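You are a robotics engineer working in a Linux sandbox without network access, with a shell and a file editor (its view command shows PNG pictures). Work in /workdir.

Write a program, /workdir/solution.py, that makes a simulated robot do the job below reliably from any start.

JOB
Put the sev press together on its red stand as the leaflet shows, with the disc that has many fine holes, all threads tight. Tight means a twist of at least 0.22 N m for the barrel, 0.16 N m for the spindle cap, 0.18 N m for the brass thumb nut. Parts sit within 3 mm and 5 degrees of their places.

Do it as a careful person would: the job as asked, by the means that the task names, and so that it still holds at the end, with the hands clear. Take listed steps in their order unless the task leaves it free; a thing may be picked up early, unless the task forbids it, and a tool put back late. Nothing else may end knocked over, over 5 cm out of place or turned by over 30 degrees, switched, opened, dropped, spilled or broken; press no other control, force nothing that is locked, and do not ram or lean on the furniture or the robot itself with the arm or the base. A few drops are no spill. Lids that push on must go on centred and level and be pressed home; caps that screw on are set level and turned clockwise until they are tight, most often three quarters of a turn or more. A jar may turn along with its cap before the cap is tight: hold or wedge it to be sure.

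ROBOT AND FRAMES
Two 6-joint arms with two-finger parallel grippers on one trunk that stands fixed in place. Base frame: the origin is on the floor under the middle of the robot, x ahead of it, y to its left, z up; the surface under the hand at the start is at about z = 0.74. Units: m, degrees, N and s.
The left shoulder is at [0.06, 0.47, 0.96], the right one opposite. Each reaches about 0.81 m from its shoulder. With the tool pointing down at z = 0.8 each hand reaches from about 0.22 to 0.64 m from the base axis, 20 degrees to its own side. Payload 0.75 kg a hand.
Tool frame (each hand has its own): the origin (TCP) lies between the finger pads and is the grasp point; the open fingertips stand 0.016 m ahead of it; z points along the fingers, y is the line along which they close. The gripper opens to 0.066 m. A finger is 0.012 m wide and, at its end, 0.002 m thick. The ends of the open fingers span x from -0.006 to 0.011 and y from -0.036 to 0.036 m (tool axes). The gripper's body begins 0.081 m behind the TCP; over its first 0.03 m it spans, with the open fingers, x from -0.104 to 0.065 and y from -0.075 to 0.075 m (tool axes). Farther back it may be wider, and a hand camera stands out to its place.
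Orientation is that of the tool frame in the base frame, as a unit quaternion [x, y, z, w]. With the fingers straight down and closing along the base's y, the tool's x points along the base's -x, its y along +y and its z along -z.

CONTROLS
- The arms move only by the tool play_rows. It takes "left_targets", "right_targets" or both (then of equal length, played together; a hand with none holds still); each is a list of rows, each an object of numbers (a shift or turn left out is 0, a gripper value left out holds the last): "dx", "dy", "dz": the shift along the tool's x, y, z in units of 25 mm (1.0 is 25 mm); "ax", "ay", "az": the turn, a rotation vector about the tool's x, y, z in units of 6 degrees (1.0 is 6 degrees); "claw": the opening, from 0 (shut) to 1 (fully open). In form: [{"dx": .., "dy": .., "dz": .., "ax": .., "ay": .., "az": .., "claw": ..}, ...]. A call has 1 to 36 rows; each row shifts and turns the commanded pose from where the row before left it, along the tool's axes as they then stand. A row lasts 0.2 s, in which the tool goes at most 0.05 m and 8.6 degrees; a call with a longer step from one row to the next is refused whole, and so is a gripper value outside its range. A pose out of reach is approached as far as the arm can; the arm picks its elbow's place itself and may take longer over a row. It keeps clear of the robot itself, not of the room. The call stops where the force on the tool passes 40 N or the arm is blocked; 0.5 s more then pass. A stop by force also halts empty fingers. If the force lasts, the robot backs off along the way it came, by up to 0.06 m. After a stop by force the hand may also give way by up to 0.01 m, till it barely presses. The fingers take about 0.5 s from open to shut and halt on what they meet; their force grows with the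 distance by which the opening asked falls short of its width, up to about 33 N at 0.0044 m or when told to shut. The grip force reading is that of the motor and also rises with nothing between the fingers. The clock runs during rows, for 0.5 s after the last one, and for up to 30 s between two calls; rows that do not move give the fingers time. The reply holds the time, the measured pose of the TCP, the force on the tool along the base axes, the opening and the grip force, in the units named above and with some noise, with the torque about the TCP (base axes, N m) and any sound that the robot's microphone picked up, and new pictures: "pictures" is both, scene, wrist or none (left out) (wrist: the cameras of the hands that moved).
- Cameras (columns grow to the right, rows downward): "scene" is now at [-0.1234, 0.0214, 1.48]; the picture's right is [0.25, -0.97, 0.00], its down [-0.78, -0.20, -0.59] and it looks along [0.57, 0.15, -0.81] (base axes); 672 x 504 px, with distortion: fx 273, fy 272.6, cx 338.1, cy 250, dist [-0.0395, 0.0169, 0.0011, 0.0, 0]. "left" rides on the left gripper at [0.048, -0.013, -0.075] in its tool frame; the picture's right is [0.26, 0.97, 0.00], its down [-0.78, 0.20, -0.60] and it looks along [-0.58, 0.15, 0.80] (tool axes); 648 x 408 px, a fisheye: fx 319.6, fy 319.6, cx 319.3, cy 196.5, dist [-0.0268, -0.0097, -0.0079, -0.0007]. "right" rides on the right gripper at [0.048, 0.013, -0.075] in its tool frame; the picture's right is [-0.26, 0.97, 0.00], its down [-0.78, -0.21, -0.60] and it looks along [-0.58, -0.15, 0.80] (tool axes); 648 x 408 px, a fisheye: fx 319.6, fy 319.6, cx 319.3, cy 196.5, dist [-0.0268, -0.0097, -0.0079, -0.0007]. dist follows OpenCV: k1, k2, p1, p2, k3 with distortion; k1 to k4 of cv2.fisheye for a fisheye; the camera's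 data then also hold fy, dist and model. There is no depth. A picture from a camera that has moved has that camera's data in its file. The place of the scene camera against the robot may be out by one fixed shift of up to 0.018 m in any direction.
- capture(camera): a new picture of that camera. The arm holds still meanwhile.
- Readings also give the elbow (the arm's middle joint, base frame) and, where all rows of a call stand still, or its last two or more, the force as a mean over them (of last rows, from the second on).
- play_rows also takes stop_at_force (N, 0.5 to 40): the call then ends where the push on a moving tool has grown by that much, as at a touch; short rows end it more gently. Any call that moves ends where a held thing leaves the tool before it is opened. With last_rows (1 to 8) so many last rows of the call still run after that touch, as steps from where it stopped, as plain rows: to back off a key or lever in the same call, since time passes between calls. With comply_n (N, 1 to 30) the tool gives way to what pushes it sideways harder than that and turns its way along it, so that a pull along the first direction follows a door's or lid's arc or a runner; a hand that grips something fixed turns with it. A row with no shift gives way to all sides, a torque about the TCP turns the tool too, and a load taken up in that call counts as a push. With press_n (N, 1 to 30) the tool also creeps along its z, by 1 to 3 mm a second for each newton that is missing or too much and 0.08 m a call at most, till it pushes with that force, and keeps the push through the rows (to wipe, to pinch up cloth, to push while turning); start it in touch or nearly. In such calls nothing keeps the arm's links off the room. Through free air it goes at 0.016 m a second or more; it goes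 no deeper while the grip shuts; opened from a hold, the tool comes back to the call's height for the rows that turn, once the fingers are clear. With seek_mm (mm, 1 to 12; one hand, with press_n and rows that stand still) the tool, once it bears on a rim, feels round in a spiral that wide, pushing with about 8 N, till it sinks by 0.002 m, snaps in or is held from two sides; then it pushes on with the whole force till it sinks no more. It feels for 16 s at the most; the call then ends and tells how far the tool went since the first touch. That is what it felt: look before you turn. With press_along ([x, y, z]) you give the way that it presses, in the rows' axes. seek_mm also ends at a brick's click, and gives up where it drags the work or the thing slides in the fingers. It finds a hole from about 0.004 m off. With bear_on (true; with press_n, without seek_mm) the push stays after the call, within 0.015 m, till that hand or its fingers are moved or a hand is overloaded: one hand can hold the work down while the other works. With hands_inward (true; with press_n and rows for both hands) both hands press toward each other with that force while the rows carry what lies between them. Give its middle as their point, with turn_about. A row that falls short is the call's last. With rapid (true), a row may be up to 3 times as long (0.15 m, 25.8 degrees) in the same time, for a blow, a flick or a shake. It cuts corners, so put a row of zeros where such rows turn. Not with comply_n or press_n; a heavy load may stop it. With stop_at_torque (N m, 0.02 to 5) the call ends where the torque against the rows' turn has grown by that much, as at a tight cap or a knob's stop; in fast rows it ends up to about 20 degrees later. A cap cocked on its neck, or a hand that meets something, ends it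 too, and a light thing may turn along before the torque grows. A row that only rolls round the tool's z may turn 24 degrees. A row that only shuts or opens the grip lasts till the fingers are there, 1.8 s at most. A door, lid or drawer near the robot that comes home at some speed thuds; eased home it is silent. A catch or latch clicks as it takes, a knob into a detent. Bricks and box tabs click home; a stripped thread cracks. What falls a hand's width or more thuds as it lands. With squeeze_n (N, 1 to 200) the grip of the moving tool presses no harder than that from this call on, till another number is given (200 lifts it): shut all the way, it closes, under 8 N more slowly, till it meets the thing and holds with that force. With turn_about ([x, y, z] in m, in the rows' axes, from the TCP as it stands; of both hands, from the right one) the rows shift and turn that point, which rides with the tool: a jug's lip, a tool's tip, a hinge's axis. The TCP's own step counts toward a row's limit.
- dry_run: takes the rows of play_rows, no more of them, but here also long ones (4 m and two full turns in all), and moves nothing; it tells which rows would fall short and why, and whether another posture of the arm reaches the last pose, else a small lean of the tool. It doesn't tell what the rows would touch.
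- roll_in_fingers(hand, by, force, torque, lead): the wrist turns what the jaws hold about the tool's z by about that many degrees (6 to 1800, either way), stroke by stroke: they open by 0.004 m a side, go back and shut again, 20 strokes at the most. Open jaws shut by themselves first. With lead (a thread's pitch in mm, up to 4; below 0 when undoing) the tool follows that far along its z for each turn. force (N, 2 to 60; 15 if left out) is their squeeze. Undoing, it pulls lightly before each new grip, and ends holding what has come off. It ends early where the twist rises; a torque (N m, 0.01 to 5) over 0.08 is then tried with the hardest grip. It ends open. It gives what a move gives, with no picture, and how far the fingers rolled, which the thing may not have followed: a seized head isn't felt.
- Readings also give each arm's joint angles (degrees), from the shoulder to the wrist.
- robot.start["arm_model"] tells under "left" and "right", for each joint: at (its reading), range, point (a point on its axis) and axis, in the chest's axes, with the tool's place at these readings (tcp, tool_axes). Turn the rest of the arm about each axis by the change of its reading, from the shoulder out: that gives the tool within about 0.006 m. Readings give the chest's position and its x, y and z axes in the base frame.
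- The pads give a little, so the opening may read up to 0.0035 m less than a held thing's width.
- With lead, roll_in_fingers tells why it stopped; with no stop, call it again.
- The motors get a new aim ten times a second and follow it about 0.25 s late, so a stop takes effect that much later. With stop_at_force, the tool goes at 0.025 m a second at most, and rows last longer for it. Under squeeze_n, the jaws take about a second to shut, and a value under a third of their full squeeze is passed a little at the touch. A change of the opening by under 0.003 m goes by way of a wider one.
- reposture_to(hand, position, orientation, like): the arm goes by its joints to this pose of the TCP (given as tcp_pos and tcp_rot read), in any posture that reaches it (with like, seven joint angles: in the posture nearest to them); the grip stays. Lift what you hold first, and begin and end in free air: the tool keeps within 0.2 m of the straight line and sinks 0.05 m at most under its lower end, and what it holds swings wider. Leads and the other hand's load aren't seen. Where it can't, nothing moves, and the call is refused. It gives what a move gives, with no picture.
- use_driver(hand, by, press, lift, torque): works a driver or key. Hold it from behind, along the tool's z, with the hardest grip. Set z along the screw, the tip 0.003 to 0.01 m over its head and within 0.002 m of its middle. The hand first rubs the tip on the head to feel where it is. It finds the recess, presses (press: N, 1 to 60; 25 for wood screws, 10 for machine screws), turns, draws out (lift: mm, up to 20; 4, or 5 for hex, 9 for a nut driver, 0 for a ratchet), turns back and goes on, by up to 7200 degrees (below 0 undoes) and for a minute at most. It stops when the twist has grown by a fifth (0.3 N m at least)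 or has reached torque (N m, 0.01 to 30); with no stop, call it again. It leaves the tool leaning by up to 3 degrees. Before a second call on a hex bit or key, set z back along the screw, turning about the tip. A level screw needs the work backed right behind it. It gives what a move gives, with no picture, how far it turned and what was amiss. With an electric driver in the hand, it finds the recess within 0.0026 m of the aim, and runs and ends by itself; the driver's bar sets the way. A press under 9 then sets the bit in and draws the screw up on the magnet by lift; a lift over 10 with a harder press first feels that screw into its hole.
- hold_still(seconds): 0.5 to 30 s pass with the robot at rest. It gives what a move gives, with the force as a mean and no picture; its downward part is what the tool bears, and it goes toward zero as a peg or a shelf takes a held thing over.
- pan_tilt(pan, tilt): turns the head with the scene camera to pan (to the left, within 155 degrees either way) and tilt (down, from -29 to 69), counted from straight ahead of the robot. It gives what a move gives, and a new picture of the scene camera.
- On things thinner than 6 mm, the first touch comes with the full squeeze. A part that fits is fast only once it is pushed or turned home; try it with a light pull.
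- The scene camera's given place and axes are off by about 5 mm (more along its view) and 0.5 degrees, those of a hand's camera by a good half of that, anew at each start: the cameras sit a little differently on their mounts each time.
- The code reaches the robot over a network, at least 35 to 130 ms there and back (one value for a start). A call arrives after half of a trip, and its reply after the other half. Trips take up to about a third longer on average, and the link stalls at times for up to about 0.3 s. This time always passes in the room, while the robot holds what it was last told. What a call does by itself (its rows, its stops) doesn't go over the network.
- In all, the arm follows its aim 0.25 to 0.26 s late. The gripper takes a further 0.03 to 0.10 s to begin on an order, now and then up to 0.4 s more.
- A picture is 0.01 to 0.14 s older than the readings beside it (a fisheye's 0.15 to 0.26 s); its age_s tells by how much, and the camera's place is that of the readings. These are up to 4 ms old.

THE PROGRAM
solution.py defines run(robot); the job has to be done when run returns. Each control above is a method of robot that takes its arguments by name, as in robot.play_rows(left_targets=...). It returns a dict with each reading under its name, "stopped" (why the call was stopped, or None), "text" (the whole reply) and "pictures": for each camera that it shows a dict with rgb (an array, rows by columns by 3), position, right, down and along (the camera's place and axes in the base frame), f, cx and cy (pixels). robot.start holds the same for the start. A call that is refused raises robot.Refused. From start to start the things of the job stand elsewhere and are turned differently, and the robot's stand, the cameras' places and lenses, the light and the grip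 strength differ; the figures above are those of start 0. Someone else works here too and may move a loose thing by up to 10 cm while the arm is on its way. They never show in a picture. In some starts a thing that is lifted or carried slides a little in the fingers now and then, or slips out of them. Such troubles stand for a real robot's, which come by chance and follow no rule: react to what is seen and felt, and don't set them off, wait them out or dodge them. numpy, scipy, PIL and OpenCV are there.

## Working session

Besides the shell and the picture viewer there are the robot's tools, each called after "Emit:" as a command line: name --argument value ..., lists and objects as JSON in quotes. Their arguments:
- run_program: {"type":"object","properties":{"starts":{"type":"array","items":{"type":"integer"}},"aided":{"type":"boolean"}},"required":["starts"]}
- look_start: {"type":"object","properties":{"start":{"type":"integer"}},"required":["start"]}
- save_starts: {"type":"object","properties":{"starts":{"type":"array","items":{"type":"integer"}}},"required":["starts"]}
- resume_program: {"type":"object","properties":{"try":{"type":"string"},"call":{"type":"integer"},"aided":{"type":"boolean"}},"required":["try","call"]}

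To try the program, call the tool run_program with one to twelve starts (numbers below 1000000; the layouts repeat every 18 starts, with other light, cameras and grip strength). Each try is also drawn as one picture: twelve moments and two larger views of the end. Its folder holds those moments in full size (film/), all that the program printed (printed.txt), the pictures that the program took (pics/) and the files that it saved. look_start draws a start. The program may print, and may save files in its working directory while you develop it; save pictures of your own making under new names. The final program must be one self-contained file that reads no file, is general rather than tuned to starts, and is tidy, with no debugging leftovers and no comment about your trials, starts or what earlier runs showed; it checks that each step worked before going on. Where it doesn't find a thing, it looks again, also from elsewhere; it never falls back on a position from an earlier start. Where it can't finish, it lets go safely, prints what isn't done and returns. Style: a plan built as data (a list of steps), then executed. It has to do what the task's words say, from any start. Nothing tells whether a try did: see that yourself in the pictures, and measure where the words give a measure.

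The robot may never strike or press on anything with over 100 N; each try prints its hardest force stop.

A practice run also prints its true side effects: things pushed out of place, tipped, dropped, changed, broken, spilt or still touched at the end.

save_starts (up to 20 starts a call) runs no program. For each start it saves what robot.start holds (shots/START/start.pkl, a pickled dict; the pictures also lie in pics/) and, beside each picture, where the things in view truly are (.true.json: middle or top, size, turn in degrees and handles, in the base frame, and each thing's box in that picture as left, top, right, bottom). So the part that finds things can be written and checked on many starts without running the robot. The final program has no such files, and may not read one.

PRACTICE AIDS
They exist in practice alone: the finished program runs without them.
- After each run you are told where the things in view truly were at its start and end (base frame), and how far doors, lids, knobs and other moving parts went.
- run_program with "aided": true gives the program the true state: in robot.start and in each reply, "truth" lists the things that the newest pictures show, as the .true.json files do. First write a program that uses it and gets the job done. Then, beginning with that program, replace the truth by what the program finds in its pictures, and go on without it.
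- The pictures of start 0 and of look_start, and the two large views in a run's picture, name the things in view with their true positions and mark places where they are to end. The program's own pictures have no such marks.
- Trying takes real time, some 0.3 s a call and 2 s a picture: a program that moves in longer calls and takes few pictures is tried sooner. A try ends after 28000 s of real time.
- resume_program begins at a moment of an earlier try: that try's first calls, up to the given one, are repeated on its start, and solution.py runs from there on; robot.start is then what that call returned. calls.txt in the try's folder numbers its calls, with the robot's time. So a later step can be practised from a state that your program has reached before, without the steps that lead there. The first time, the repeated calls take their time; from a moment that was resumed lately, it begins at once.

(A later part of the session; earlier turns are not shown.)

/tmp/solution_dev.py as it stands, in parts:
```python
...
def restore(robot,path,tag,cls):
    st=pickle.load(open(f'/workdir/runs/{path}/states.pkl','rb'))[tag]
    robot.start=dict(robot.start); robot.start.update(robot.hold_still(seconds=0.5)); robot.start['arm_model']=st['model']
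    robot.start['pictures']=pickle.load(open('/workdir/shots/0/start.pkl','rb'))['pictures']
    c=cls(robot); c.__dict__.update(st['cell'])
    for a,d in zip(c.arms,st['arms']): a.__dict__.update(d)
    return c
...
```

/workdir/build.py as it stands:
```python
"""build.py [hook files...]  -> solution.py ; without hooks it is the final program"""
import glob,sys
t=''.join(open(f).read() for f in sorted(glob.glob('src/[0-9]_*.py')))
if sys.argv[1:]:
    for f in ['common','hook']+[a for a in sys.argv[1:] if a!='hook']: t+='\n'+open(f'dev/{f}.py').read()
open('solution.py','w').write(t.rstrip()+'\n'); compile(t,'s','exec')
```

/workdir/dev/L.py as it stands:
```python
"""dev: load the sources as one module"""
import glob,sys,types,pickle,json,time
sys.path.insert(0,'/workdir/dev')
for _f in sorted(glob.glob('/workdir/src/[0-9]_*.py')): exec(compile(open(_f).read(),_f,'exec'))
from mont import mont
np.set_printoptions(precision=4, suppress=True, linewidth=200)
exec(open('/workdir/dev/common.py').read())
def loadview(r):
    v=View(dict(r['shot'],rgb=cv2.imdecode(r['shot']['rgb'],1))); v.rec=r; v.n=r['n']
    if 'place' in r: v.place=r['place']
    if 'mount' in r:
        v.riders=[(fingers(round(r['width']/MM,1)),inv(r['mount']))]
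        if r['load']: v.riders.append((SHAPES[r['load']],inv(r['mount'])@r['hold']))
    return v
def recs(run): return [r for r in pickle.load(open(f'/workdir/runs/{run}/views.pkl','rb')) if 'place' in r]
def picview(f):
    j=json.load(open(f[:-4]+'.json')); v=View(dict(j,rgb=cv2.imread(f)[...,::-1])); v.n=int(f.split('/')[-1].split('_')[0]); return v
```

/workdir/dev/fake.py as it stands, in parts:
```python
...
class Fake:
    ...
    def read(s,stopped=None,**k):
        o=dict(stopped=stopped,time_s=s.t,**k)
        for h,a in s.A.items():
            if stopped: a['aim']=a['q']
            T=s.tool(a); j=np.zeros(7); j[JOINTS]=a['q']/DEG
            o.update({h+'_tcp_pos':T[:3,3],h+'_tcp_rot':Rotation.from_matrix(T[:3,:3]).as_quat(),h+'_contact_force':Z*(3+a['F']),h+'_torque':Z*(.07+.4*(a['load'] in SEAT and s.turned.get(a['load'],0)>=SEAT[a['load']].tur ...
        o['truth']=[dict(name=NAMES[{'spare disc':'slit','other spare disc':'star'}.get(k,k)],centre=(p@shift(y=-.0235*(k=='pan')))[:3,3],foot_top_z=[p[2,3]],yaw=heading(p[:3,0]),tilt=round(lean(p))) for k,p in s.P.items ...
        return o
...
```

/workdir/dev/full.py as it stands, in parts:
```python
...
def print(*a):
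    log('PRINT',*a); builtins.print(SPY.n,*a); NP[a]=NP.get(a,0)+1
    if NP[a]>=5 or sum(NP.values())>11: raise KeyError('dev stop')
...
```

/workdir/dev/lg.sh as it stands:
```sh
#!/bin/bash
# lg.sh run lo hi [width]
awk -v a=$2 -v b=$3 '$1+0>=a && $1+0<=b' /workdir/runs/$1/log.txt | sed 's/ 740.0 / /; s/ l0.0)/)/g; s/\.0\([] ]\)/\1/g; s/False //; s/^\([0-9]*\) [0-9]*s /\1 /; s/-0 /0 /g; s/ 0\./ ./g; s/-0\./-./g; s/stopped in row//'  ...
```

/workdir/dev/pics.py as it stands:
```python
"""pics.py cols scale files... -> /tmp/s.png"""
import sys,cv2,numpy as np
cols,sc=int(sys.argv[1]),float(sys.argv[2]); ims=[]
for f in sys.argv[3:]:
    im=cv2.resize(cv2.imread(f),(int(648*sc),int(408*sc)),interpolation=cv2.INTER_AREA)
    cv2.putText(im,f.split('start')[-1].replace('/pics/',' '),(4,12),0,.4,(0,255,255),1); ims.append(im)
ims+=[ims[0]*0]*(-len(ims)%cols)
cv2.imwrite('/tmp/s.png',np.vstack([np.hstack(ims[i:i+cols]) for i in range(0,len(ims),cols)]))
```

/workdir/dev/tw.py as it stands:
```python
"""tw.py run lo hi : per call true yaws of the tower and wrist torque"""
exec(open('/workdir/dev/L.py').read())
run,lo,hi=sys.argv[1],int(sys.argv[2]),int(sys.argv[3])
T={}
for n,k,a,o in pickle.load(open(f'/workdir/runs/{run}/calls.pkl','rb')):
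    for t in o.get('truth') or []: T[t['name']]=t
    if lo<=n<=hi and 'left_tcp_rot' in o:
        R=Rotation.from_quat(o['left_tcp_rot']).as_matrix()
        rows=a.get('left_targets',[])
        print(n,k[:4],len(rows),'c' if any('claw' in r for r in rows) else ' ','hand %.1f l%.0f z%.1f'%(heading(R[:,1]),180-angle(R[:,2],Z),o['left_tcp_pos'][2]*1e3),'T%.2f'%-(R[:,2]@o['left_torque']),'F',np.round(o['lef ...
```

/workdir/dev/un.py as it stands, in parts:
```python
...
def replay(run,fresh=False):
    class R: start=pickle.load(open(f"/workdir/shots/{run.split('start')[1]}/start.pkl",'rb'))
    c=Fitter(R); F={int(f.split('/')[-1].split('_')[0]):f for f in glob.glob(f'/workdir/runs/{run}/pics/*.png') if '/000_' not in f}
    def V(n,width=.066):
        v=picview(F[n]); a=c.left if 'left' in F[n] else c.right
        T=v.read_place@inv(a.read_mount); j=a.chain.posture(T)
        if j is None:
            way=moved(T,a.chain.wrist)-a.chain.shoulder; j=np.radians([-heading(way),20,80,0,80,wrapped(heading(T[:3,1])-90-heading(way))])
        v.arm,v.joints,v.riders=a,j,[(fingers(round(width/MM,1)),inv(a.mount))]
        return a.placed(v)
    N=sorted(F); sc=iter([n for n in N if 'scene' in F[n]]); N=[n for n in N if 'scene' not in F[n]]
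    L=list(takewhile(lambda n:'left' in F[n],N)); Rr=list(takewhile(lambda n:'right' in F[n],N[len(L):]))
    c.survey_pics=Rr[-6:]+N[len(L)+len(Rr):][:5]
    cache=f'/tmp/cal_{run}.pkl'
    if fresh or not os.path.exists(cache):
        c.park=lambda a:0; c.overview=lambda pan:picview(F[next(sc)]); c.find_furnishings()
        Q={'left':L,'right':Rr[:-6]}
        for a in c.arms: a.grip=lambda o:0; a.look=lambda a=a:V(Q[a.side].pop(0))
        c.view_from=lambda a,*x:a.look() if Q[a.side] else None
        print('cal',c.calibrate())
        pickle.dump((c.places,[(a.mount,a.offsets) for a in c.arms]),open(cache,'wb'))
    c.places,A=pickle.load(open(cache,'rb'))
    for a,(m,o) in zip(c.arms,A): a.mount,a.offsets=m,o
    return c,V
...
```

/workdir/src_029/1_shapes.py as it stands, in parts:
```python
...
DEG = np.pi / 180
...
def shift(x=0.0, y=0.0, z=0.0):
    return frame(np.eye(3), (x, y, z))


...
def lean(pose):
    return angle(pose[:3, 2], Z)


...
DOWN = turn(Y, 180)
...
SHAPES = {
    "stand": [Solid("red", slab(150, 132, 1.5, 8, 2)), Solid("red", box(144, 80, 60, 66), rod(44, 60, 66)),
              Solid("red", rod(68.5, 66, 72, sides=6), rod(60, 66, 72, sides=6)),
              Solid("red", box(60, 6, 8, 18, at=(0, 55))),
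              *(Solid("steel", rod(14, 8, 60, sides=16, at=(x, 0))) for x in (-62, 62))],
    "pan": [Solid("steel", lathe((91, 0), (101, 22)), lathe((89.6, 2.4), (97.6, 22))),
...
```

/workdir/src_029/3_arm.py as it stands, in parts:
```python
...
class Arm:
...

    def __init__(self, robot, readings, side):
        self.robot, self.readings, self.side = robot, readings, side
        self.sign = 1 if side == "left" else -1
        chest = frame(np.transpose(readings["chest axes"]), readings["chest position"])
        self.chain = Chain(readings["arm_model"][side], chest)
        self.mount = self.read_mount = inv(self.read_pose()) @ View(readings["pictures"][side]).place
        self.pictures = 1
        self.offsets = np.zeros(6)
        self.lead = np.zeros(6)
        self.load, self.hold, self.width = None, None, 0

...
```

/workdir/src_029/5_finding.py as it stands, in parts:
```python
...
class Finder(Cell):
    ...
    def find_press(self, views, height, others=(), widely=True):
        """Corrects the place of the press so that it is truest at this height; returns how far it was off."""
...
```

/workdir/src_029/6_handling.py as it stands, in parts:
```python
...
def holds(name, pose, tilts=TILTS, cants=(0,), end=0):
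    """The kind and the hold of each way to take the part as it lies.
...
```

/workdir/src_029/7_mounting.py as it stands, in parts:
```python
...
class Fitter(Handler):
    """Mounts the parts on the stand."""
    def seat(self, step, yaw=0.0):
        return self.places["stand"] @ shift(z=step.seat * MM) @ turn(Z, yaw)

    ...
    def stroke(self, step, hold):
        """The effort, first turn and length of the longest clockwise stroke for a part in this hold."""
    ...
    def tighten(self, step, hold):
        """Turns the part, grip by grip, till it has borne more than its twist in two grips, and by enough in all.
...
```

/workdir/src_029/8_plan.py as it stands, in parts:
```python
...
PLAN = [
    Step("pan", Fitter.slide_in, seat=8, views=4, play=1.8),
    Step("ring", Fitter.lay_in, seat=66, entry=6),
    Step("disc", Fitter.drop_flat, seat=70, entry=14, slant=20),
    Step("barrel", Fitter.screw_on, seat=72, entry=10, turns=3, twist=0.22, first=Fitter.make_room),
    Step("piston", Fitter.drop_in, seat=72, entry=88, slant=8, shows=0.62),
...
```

```bash
cd /workdir/runs/032_start151/pics && python3 /workdir/dev/pics.py 3 0.66 445_left.png 477_left.png 487_left.png 501_left.png 525_left.png 557_left.png 588_left.png 609_left.png 654_left.png 672_left.png 921_left.png 930_left.png
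```

```text
(no output)
```

View /tmp/s.png

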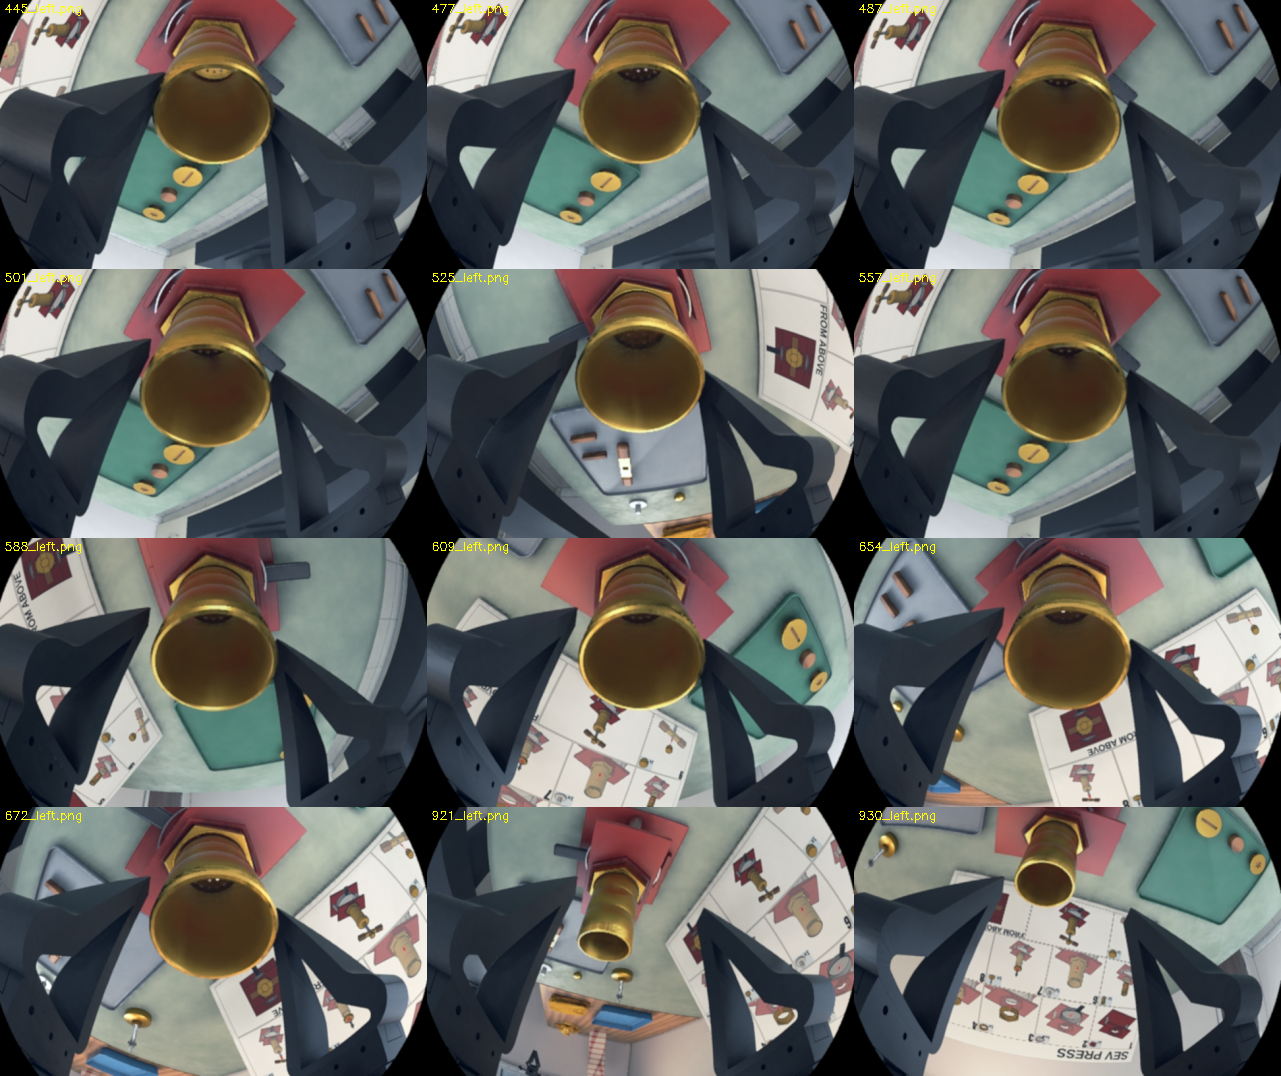

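```bash
cd /workdir && for f in runs/02[0-9]_start*/log.txt; do echo "$f: $(grep 'WOUND barrel' $f | awk '{printf "%s/%s/%s/%s ", $6,$7,$8,$9}' | cut -c1-220)"; done | sed 's/runs.//; s/.log.txt//' | grep '/l' | tail -50; cat dev/g1.py | head -30
```

```text
020_start54: 0.40/l1/g32/dw0.0 0.43/l1/g34/dw0.0 
020_start55: 0.31/l0/g29/dw-0.6 0.36/l0/g30/dw-0.4 
020_start62: 0.38/l1/g32/dw-0.2 0.49/l1/g33/dw0.0 
020_start63: 0.36/l0/g32/dw-0.4 0.38/l1/g33/dw0.0 
020_start64: 0.11/l1/g23/dw0.0 0.03/l0/g22/dw0.0 0.39/l0/g23/dw0.0 0.37/l1/g24/dw0.0 
020_start67: 0.46/l0/g33/dw0.0 0.51/l0/g33/dw0.0 
021_start54: 0.37/l0/g33/dw0.0 0.43/l0/g33/dw0.0 
021_start64: 0.07/l0/g22/dw-0.1 0.37/l0/g22/dw0.0 0.40/l1/g24/dw0.0 
021_start71: 0.38/l1/g32/dw0.0 0.37/l1/g32/dw0.0 
021_start75: 0.47/l20/g29/dw0.8 0.35/l20/g29/dw0.0 
021_start84: 0.37/l0/g32/dw-0.6 0.44/l0/g33/dw0.0 
021_start85: 0.11/l0/g33/dw0.0 0.37/l0/g33/dw0.0 0.45/l1/g33/dw0.0 
024_start101: 0.49/l20/g32/dw-0.3 0.46/l21/g33/dw0.0 
024_start103: 0.36/l0/g33/dw-0.3 0.42/l0/g33/dw0.0 
024_start91: 0.39/l0/g32/dw0.0 0.33/l0/g29/dw-0.9 
024_start93: 0.37/l21/g32/dw-0.6 0.41/l20/g33/dw0.2 
024_start94: 0.46/l30/g33/dw0.0 0.38/l31/g33/dw0.0 
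024_start97: 0.06/l0/g32/dw-0.4 0.36/l0/g32/dw-0.4 0.41/l0/g33/dw0.0 
024_start99: 0.38/l0/g29/dw0.0 0.46/l1/g28/dw0.0 
025_start103: 0.38/l0/g33/dw-0.1 0.50/l1/g33/dw0.0 
025_start110: 0.41/l11/g33/dw-0.1 0.45/l10/g33/dw0.0 
025_start111: 0.36/l21/g32/dw0.3 0.20/l20/g32/dw-0.2 -0.09/l20/g32/dw-0.4 0.39/l20/g32/dw-0.7 
025_start112: 0.38/l31/g23/dw-0.2 0.34/l31/g23/dw0.7 
025_start118: 0.40/l0/g25/dw-0.8 0.54/l1/g26/dw0.0 
025_start119: 0.26/l21/g24/dw-0.3 0.37/l20/g24/dw-0.9 0.41/l20/g26/dw0.4 
025_start120: 0.46/l1/g33/dw0.0 0.37/l0/g32/dw0.0 
025_start125: 0.37/l0/g33/dw0.0 0.40/l1/g34/dw0.0 
029_start130: 0.38/l30/g20/dw-0.2 0.48/l30/g20/dw0.1 
029_start131: 0.38/l0/g33/dw0.2 0.44/l1/g33/dw0.0 
029_start133: 0.05/l0/g25/dw-0.2 0.36/l0/g25/dw-0.2 0.38/l1/g25/dw0.0 
029_start134: 0.41/l0/g30/dw0.0 0.41/l0/g30/dw0.0 
029_start135: 0.36/l0/g25/dw-0.1 0.41/l0/g24/dw0.0 
029_start136: 0.39/l0/g31/dw-0.5 0.48/l0/g32/dw0.4 
029_start137: 0.40/l21/g32/dw-0.3 0.44/l19/g32/dw0.1 
029_start138: 0.38/l0/g19/dw-0.6 0.42/l0/g19/dw0.0 
"""re-run close seeks offline"""
exec(open('/workdir/dev/mock.py').read().split("if __name__")[0]) if 0 else exec(open('/workdir/dev/L.py').read())
class R0: start=pickle.load(open('/workdir/shots/0/start.pkl','rb'))
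def cellat(run,n):
    S=pickle.load(open(f'/workdir/runs/{run}/states.pkl','rb')); k=max(k for k in S if isinstance(k,int) and k<=n)
    c=Fitter(R0); c.__dict__.update(S[k]['cell'])
    for a,d in zip(c.arms,S[k]['arms']): a.__dict__.update(d)
    return c
def lines(run,key): return [l.split() for l in open(f'/workdir/runs/{run}/log.txt') if key in l]
RUNS=sorted(d.split('/')[-2] for d in glob.glob('/workdir/runs/0*/states.pkl') if d.split('/')[-2]>='014')
```

```bash
cd /workdir && export OPENBLAS_NUM_THREADS=1 && cat > /tmp/r1.py <<'E'
exec(open('/workdir/dev/un.py').read())
run='032_start151'
c,V=replay(run)
print(ps(c.places['stand']),list(c.places))
S=c.places['stand']
c.places['pan']=S@shift(z=.008); c.places['ring']=S@shift(z=.066); c.places['disc']=S@shift(z=.070)
c.mounted=['pan','ring','disc']
step=PLAN[3]
c.turned['barrel']=880
for n in (921,924,927,930):
    print(c.find_press([V(n)],.1,[(SHAPES['barrel'],c.seat(step))]),ps(c.places['stand']))
c.places['barrel']=c.seat(step)
st=dict(arms=[{k:v for k,v in a.__dict__.items() if k not in('robot','readings','chain','grip','look')} for a in c.arms],model=c.readings['arm_model'],cell={k:v for k,v in c.__dict__.items() if k not in('robot','readings','arms','left','right','worker','swerves','park','overview','view_from')})
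pickle.dump({'x':st},open(f'/workdir/runs/{run}/states.pkl','wb'))
print([(a.offsets/DEG).round(1) for a in c.arms])
c.worker=c.left
hold = min(dict(holds('barrel', np.eye(4))).values(), key=lambda one: c.stroke(step, one)[0]); print(lean(hold@DOWN),c.stroke(step,hold))
E
time python3 /tmp/r1.py
cat > dev/from.py <<'F'
def _run(robot):
    c=restore(robot,'032_start151','x',Fitter); step=PLAN[3]; c.worker=c.left
    hold = min(dict(holds('barrel', np.eye(4))).values(), key=lambda one: c.stroke(step, one)[0])
    _w=Fitter.regrip; n=[0]
    def rg(s,*a):
        n[0]+=1
        if n[0]>7: raise KeyError('enough')
        return _w(s,*a)
    Fitter.regrip=rg
    c.tighten(step,hold)
F
python3 build.py full from
```

```text
cal True
(445.5 208.4 739.8 y-86.3 l0.0) ['stand', 'leaflet', 'green tray', 'grey tray']
0.0012757454377991338 (446.7 208.5 739.8 y-86.4 l0.0)
0.0010619420225715403 (445.8 208.0 739.8 y-86.4 l0.0)
0.0010573563854218303 (446.8 208.4 739.8 y-86.5 l0.0)
0.0010752173465604158 (445.9 207.9 739.8 y-86.5 l0.0)
[array([ 0.1,  0. , -0.1,  1.8, -1.9, -2. ]), array([-0. ,  0.1,  0. , -1.9,  1.1, -4.5])]
1.831728693305574e-15 (np.float64(1.5), np.float64(577.5), np.float64(300.0))
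real	0m32.048s
user	0m31.402s
sys	0m0.221s
```

Emit:
resume_program --try "032_start151" --call 455 --aided true

```text
start 151: the program ran to its end; ended at 1228 s after 149 calls; force stops 0; side effects: none; picture: runs/034_start151/film.png
truly, at the start (base frame, m): press stand middle [0.442, 0.215, 0.776], turned -85.0 degrees; catch pan middle [0.449, 0.532, 0.755], turned -171.0 degrees; six-sided ring middle [0.434, -0.052, 0.752], turned -17.0 degrees; fine-holed disc middle [0.329, 0.485, 0.759], turned -84.0 degrees; piston middle [0.331, -0.209, 0.756], turned -134.0 degrees; cross handle middle [0.353, -0.037, 0.751], turned 77.0 degrees; barrel middle [0.285, 0.212, 0.784], turned -152.0 degrees; spindle cap middle [0.547, -0.123, 0.784], turned -34.0 degrees; brass thumb nut middle [0.433, -0.195, 0.749], turned 28.0 degrees; slit disc middle [0.337, 0.407, 0.759], turned -84.0 degrees; leaflet middle [0.671, 0.27, 0.873], turned -87.0 degrees; grey tray middle [0.386, -0.019, 0.748], turned -91.0 degrees; green tray middle [0.4, 0.492, 0.749], turned -84.0 degrees; star disc middle [0.32, 0.562, 0.759], turned -84.0 degrees
truly, at the end (base frame, m): press stand middle [0.442, 0.214, 0.776], turned -85.0 degrees; catch pan middle [0.419, 0.212, 0.759], turned -85.0 degrees; six-sided ring middle [0.442, 0.214, 0.814], turned 32.0 degrees; fine-holed disc middle [0.443, 0.215, 0.811], turned 176.0 degrees; piston middle [0.331, -0.209, 0.756], turned -134.0 degrees; cross handle middle [0.353, -0.037, 0.751], turned 77.0 degrees; barrel middle [0.443, 0.215, 0.856], turned 31.0 degrees; spindle cap middle [0.547, -0.123, 0.784], turned -34.0 degrees; brass thumb nut middle [0.433, -0.195, 0.749], turned 28.0 degrees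; leaflet middle [0.673, 0.269, 0.873], turned -88.0 degrees; folded yellow t-shirt middle [0.433, -0.509, 0.77], turned -89.0 degrees; slit disc middle [0.337, 0.407, 0.759], turned -84.0 degrees; folded yellow t-shirt middle [0.437, -0.505, 0.75], turned -91.0 degrees; grey tray middle [0.386, -0.019, 0.748], turned -91.0 degrees; green tray middle [0.4, 0.493, 0.749], turned -84.0 degrees; star disc middle [0.32, 0.562, 0.759], turned -84.0 degrees
ep,hold)
    ~~~~~~~~~^^^^^^^^^^^
  File "solution.py", line 1988, in tighten
    self.regrip(step, first - used, hold)
    ~~~~~~~~~~~^^^^^^^^^^^^^^^^^^^^^^^^^^
  File "solution.py", line 2327, in rg
    if n[0]>7: raise KeyError('enough')
               ^^^^^^^^^^^^^^^^^^^^^^^^
KeyError: 'enough'
```

```bash
cd /workdir; dev/lg.sh 034_start151 0 200 260; python3 dev/tw.py 034_start151 1 60 barrel
```

```text
2 press 1 .76/177 [0.4 -.3 0 | 0 0 -.1] true (442 214 y-85.0)
7 twist 880 (-.9 .1 73.1 y158.4 l0.2) P 4 T .04 true (-.9 1.1 72 y125 t180) (442 214 y-85.0)
8 twist 939 (-1 .5 73.1 y98.3 l0.5) P 4.3 T .04 true (0.1 1 72 y65 t180) (442 214 y-85.0)
9 twist 999 (-.9 .4 73.2 y77.5 l0.3) P 7.4 T .04 true (0.1 1 72 y44 t180) (442 214 y-85.0)
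10 twist 1020 (-.4 .5 72.8 y67.7 l0.4) P -3.6 T .11 true (0.1 1 72 y34 t180) (442 214 y-85.0)
19 WOUND barrel 1020 .02 l0 g27 dw0 s-85 0:-85 -3:-85 0:-87 2:-89 3:-91 -3:-93 -3:-94 -2:-96 -2:-98
20 twist 1044 (-1.1 .1 73.2 y44.2 l0.2) P 7.8 T .14 true (0.1 1 72 y11 t180) (442 214 y-85.0)
25 WOUND barrel 1044 .11 l1 g26 dw-.3 s-85 15:-108 10:-108 8:-110 11:-111 1:-112
27 press 1 .65/180 [-.2 .7 0 | 0 0 -.1] true (442 214 y-85.0)
40 WOUND barrel 1061 .11 l1 g26 dw-.6 s-85 7:-113 10:-113 3:-115 -3:-115 10:-115 11:-117 10:-119 13:-121 3:-123 7:-124 11:-126 6:-128
42 press 1 .68/241 [0.1 .2 0 | 0 0 -.1] true (442 214 y-85.0)
61 WOUND barrel 1080 .07 l1 g27 dw0 s-85 1:-129 -3:-129 -2:-131 1:-132 6:-134 2:-136 4:-137 7:-139 6:-141 9:-143 3:-145 7:-146 7:-149 3:-149
62 twist 1103 (0 .2 71.9 y-14.7 l0.1) P -6.7 T -.03 true (0 0 72 y-42 t180) (442 214 y-85.0)
63 twist 1112 (0.4 .8 71.9 y-24.5 l0.5) P -7.3 T .04 true (0 0 72 y-52 t180) (442 214 y-85.0)
64 twist 1122 (0.6 .8 71.9 y-34.1 l0.4) P -5.3 T .04 true (0 0 72 y-61 t180) (442 214 y-85.0)
65 twist 1132 (0.4 .6 72 y-44.3 l0.5) P -6.6 T -.02 true (0 0 72 y-71 t180) (442 214 y-85.0)
66 twist 1142 (0.4 -.2 71.8 y-54.4 l0.3) P -6.1 T -.03 true (0 0 72 y-82 t180) (442 214 y-85.0)
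70 press 1 .68/192 [0.3 -1 0 | 0 0 -0] true (442 214 y-85.0)
74 twist 1152 (-.5 .2 71.5 y-152.2 l0.2) P 4.4 T .02 true (-1 .1 72 y-90 t180) (442 214 y-85.0)
75 twist 1162 (-.2 -.6 71.2 y-162.6 l0.3) P -5.8 T .05 true (-1 .1 72 y-100 t180) (442 214 y-85.0)
76 twist 1172 (0.4 .2 71.6 y-172.4) P 8.3 T .11 true (0.1 1 72 y-110 t180) (442 214 y-85.0)
85 WOUND barrel 1172 .22 l1 g26 dw-.1 s-85 6:132 7:131 18:130 9:128 23:126 22:125 19:123 11:121 18:119
87 press 1 .66/204 [-.5 -.8 0 | 0 0 .2] true (442 214 y-85.0)
98 WOUND barrel 1196 .11 l0 g27 dw0 s-85 10:118 9:118 11:116 6:114 7:112 12:111 5:109 11:107 2:105 9:103
100 press 1 .68/221 [-.4 .5 0 | 0 0 .2] true (442 214 y-85.0)
116 WOUND barrel 1212 .04 l1 g27 dw0 s-85 1:103 3:103 -0:101 3:99 4:97 5:96 -1:94 -2:92 -1:90 2:88
117 twist 1227 (-.8 .5 72.2 y131.9 l0.4) P -9.3 T -.07 true (0.1 1 72 y-165 t180) (442 214 y-85.0)
118 twist 1238 (-1.3 .6 72.4 y122.5 l0.2) P 6.2 T .08 true (-.9 1.1 72 y-174 t179) (442 214 y-85.0)
119 twist 1247 (-1.2 .6 72.2 y112.4 l0.3) P 4.6 T .03 true (0.1 1 72 y176 t179) (442 214 y-85.0)
120 twist 1257 (-.9 .5 72.2 y102.9 l0.1) P 7.8 T .05 true (0.1 1 72 y166 t179) (442 214 y-85.0)
121 twist 1267 (-1 .3 72.2 y92.8 l0.2) P 4.7 T .06 true (0.1 1 72 y156 t179) (442 214 y-85.0)
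122 twist 1277 (-1.1 .6 72 y83.4 l0.2) P 8.9 T .23 true (0.1 1 72 y147 t179) (442 214 y-85.0)
130 WOUND barrel 1277 .22 l1 g27 dw0.3 s-85 13:29 14:28 22:27 22:25 19:23 7:21 9:19 16:18
132 press 1 .67/154 [0 1 0 | 0 0 -.1] true (442 214 y-85.0)
148 WOUND barrel 1299 .08 l1 g27 dw0 s-85 2:17 -1:17 5:15 0:13 5:11 -1:9 8:8 14:6 1:4 8:3 4:0 8:-1
149 FINAL pan(0 .4 8 y0 t0) ring(0 0 66 y117 t0) disc(-.9 1.1 70 y-99 t0) barrel(-.9 1.1 72 y116 t180) piston(411.7 -147.4 0 y-49 t0) cap(344.9 75.2 0 y51 t0) handle(242.3 -110.5 4 y162 t0) nut(406.7 -44.6 0 y113 t0) handle(242.3 -110.5 4 y162 t0) nut(406.7 -4
149 CPU {'stroke': 1, 'put_down': 0, 'find_press': 2, 'twist': 0, 'nudge_round': 0, 'wind_up': 0} ['VmHWM:\t  134652 kB\n']
149 Traceback (most recent call last):
  File "solution.py", line 2251, in run
    try: body(SPY)
         ~~~~^^^^^
  File "solution.py", line 2317, in run
    try: _run(robot)
         ~~~~^^^^^^^
  File "solution.py", line 2330, in _run
    c.tighten(step,hold)
    ~~~~~~~~~^^^^^^^^^^^
  File "solution.py", line 1988, in tighten
    self.regrip(step, first - used, hold)
    ~~~~~~~~~~~^^^^^^^^^^^^^^^^^^^^^^^^^^
  File "solution.py", line 2327, in rg
    if n[0]>7: raise KeyError('enough')
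               ^^^^^^^^^^^^^^^^^^^^^^^^
KeyError: 'enough'

149 END cpu 5 real 942 {'hold_still': [1.0, 1], 'capture': [7.0, 9], 'play_rows': [141.0, 348]}
1 hold 0   hand -153.4 l3 z886.0 T-0.03 F [ 1 -1  6] w62.9 g0 s-85 r33 b99/180@72  
3 play 1   hand -152.6 l3 z886.0 T-0.03 F [ 8 -6 -5] w62.9 g0 s-85 r33 b99/180@72  
4 play 1   hand -152.5 l3 z890.4 T-0.01 F [12 -9 -3] w62.9 g0 s-85 r33 b99/180@72  
5 play 1   hand -152.5 l3 z890.8 T0.00 F [-1  1 -1] w62.9 g0 s-85 r33 b99/180@72  
6 play 2 c hand -152.7 l2 z890.9 T-0.02 F [-11   7  -1] w49.4 g27 s-85 r33 b99/180@73  
7 play 13   hand 148.2 l3 z890.9 T0.09 F [-10   7   1] w49.4 g27 s-85 r33 b40/180@72  
8 play 13   hand 88.1 l3 z891.0 T0.09 F [-5  5  2] w49.4 g27 s-85 r33 b-20/180@72  
9 play 5   hand 67.3 l3 z891.1 T0.09 F [-1  2  7] w49.4 g27 s-85 r33 b-41/180@72  
10 play 3   hand 57.6 l3 z890.7 T0.16 F [12 -6  0] w49.4 g26 s-85 r33 b-51/180@72  
11 play 3   hand 56.3 l3 z890.8 T0.05 F [ 5 -2 -5] w49.4 g27 s-85 r33 b-52/180@72  
12 play 3   hand 55.5 l3 z890.7 T0.02 F [ 9 -6 -3] w49.4 g27 s-85 r33 b-52/180@72  
13 play 3   hand 54.0 l3 z890.7 T0.05 F [ 9 -5 -5] w49.4 g27 s-85 r33 b-54/180@72  
14 play 3   hand 52.2 l3 z891.1 T0.07 F [ 1  1 -6] w49.4 g27 s-85 r33 b-56/180@72  
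15 play 3   hand 50.5 l3 z891.2 T0.08 F [ 0  1 -6] w49.4 g27 s-85 r33 b-58/180@73  
16 play 3   hand 48.5 l3 z891.4 T0.02 F [ 1  1 -5] w49.4 g28 s-85 r33 b-60/180@73  
17 play 3   hand 46.6 l3 z891.4 T0.02 F [ 5 -2 -4] w49.4 g27 s-85 r33 b-61/180@73  
18 play 3   hand 44.9 l3 z891.5 T0.03 F [ 6 -2 -4] w49.4 g27 s-85 r33 b-63/180@73  
19 play 3   hand 43.2 l3 z891.6 T0.03 F [ 0  1 -6] w49.4 g27 s-85 r33 b-65/180@73  
20 play 3   hand 34.0 l3 z891.1 T0.19 F [-3  4  7] w49.4 g27 s-85 r33 b-74/180@72  
21 play 3   hand 33.0 l3 z891.0 T0.20 F [ 4 -1 10] w49.4 g27 s-85 r33 b-75/180@72  
22 play 3   hand 32.3 l3 z890.9 T0.15 F [ 5 -1 12] w49.2 g26 s-85 r33 b-75/180@72  
23 play 3   hand 30.6 l3 z890.8 T0.13 F [-5  4  7] w49.2 g27 s-85 r33 b-77/180@72  
24 play 3   hand 28.6 l3 z890.8 T0.16 F [-5  4  8] w49.2 g26 s-85 r33 b-78/180@72  
25 play 3   hand 26.6 l3 z890.0 T0.06 F [-12   9   6] w49.1 g26 s-85 r33 b-79/180@72  
26 play 2 c hand 26.6 l3 z889.8 T-0.00 F [ 4 -2  1] w63.1 g0 s-85 r33 b-79/180@72  
28 play 2 c hand 26.6 l3 z889.6 T0.03 F [ 4 -2  1] w49.3 g27 s-85 r33 b-79/180@72  
29 play 3   hand 25.9 l3 z889.6 T0.12 F [3 0 9] w49.3 g27 s-85 r33 b-80/180@72  
30 play 3   hand 25.7 l3 z889.6 T0.15 F [2 1 8] w49.3 g27 s-85 r33 b-80/180@72  
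31 play 3   hand 23.7 l4 z889.9 T0.08 F [-7  7  5] w49.2 g27 s-85 r33 b-82/180@72  
32 play 3   hand 21.4 l3 z888.8 T0.02 F [ 9 -6 10] w49.0 g26 s-85 r33 b-82/180@72  
33 play 3   hand 20.0 l3 z888.8 T0.15 F [0 0 8] w49.0 g26 s-85 r33 b-82/180@72  
34 play 3   hand 18.4 l4 z888.8 T0.16 F [ 5 -2  9] w49.0 g26 s-85 r33 b-84/180@72  
35 play 3   hand 16.5 l3 z888.7 T0.15 F [10 -7 12] w49.0 g26 s-85 r33 b-86/180@72  
36 play 3   hand 14.8 l4 z888.7 T0.18 F [1 0 7] w49.0 g26 s-85 r33 b-88/180@72  
37 play 3   hand 12.5 l4 z888.8 T0.08 F [-8  6  4] w49.0 g26 s-85 r33 b-90/180@72  
38 play 3   hand 11.1 l3 z888.7 T0.12 F [10 -6 12] w48.7 g25 s-85 r33 b-91/180@72  
39 play 3   hand 9.2 l3 z888.6 T0.16 F [ 5 -3 10] w48.7 g26 s-85 r33 b-93/180@72  
40 play 3   hand 7.4 l3 z888.9 T0.11 F [1 0 5] w48.7 g26 s-85 r33 b-95/180@72  
41 play 2 c hand 7.4 l4 z888.8 T-0.02 F [ 4 -4  2] w62.9 g0 s-85 r33 b-95/180@72  
43 play 1   hand 7.1 l4 z888.8 T0.04 F [ 4 -3 -6] w62.9 g0 s-85 r33 b-95/180@72  
44 play 1   hand 7.2 l3 z890.8 T-0.01 F [ 17 -12  -1] w62.9 g0 s-85 r33 b-95/180@72  
45 play 1   hand 7.4 l3 z890.6 T-0.03 F [ 16 -14   0] w62.9 g0 s-85 r33 b-95/180@72  
46 play 1   hand 7.4 l3 z890.8 T-0.01 F [ 4 -5 -2] w62.9 g0 s-85 r33 b-95/180@72  
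47 play 2 c hand 7.4 l3 z890.7 T0.03 F [ 3 -2  0] w48.6 g27 s-85 r33 b-95/180@72  
48 play 3   hand 6.3 l3 z890.7 T0.06 F [ 2 -1  0] w48.6 g27 s-85 r33 b-96/180@72  
49 play 3   hand 6.3 l3 z890.7 T0.02 F [2 0 1] w48.6 g27 s-85 r33 b-96/180@72  
50 play 3   hand 4.5 l3 z890.7 T0.03 F [ 2 -2  1] w48.6 g27 s-85 r33 b-98/180@72  
51 play 3   hand 2.8 l3 z890.7 T0.06 F [ 4 -3  0] w48.6 g27 s-85 r33 b-99/180@72  
52 play 3   hand 1.1 l3 z890.7 T0.11 F [10 -6  2] w48.6 g27 s-85 r33 b-101/180@72  
53 play 3   hand -0.9 l3 z890.7 T0.07 F [10 -6  2] w48.6 g27 s-85 r33 b-103/180@72  
54 play 3   hand -2.5 l3 z890.7 T0.09 F [ 9 -6  3] w48.6 g27 s-85 r33 b-104/180@72  
55 play 3   hand -4.3 l3 z890.7 T0.12 F [ 4 -2  0] w48.6 g27 s-85 r33 b-106/180@72  
56 play 3   hand -6.0 l3 z890.7 T0.11 F [ 9 -6  1] w48.6 g27 s-85 r33 b-108/180@72  
57 play 3   hand -7.8 l3 z890.7 T0.14 F [ 6 -3  1] w48.6 g27 s-85 r33 b-110/180@72  
58 play 3   hand -9.8 l3 z890.7 T0.08 F [0 2 0] w48.6 g27 s-85 r33 b-112/180@72  
59 play 3   hand -11.3 l3 z890.7 T0.12 F [10 -7  2] w48.6 g27 s-85 r33 b-113/180@72  
60 play 3   hand -13.5 l3 z890.8 T0.12 F [1 1 0] w48.6 g27 s-85 r33 b-116/180@72  
```

```bash
cd /workdir && grep -n -i "barrel" src/1_shapes.py src/2_vision.py src/4_cell.py src/5_finding.py; sed -n '/^class Part/,/^def /p' src/1_shapes.py | head -70; cd runs/032_start151/pics && python3 /workdir/dev/pics.py 3 0.66 355_left.png 362_left.png 364_left.png 366_left.png 378_left.png 383_left.png 385_left.png 388_left.png 390_left.png 392_left.png 394_left.png 396_left.png 398_left.png 407_left.png 411_left.png 421_left.png 423_left.png 425_left.png
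```

```text
src/1_shapes.py:197:    "barrel": [Solid("brass", rod(49.3, 0, 88), rod(44.5, 0, 88))],
src/1_shapes.py:233:    "barrel": Part((0, 0, 66), 50, (90,), mass=0.26, shows=0.44),
src/5_finding.py:113:                if other not in self.mounted or (name, other) == ("piston", "barrel"):
class Part:
    """How a loose part lies and is handled. Lengths in mm, angles in degrees."""
    pinch: tuple          # where the fingers take it
    width: float          # how wide it is there
    falls: tuple = ()     # the leans at which it can come to rest when it isn't upright
    closings: tuple = ()  # turns at which the fingers can take it; none if it is round
    alike: int = 0        # turn after which it is the same again; 0 if it is round
    thick: tuple = ()     # its thickness in the middle and at the ends, if it is taken by its faces when on edge
    mass: float = 0.1     # kg, at the most
    shows: float = 0.52   # the share of its outline that pictures show at the least
    upturned: tuple = ()  # pinch and width when it is upside down, if they differ
    end: tuple = (0, 0)   # from the pinch to an end by which it can also be taken


PARTS = {
    **dict.fromkeys(DISCS, Part((0, 0, 2), 49, shows=0.6)),
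    "ring": Part((0, 0, 12), 58, (90, 180), tuple(range(0, 360, 60)), 60, (16,)),
    "barrel": Part((0, 0, 66), 50, (90,), mass=0.26, shows=0.44),
    "cap": Part((0, 0, 9), 58, (110,), mass=0.18),
    "handle": Part((0, 0, 7.5), 19, (90,), (0, 180), 180, (7.6, 14), shows=0.47, end=(44, 0)),
    "pan": Part((0, -66, 17), 17.5, (), (90, 270), 360, end=(0, -22)),
    "piston": Part((0, 0, 26), 14, (121, 180), shows=0.58, upturned=((0, 0, 3), 43.3)),
    "nut": Part((0, 0, 10.8), 26, (43, 90, 180)),
}
```

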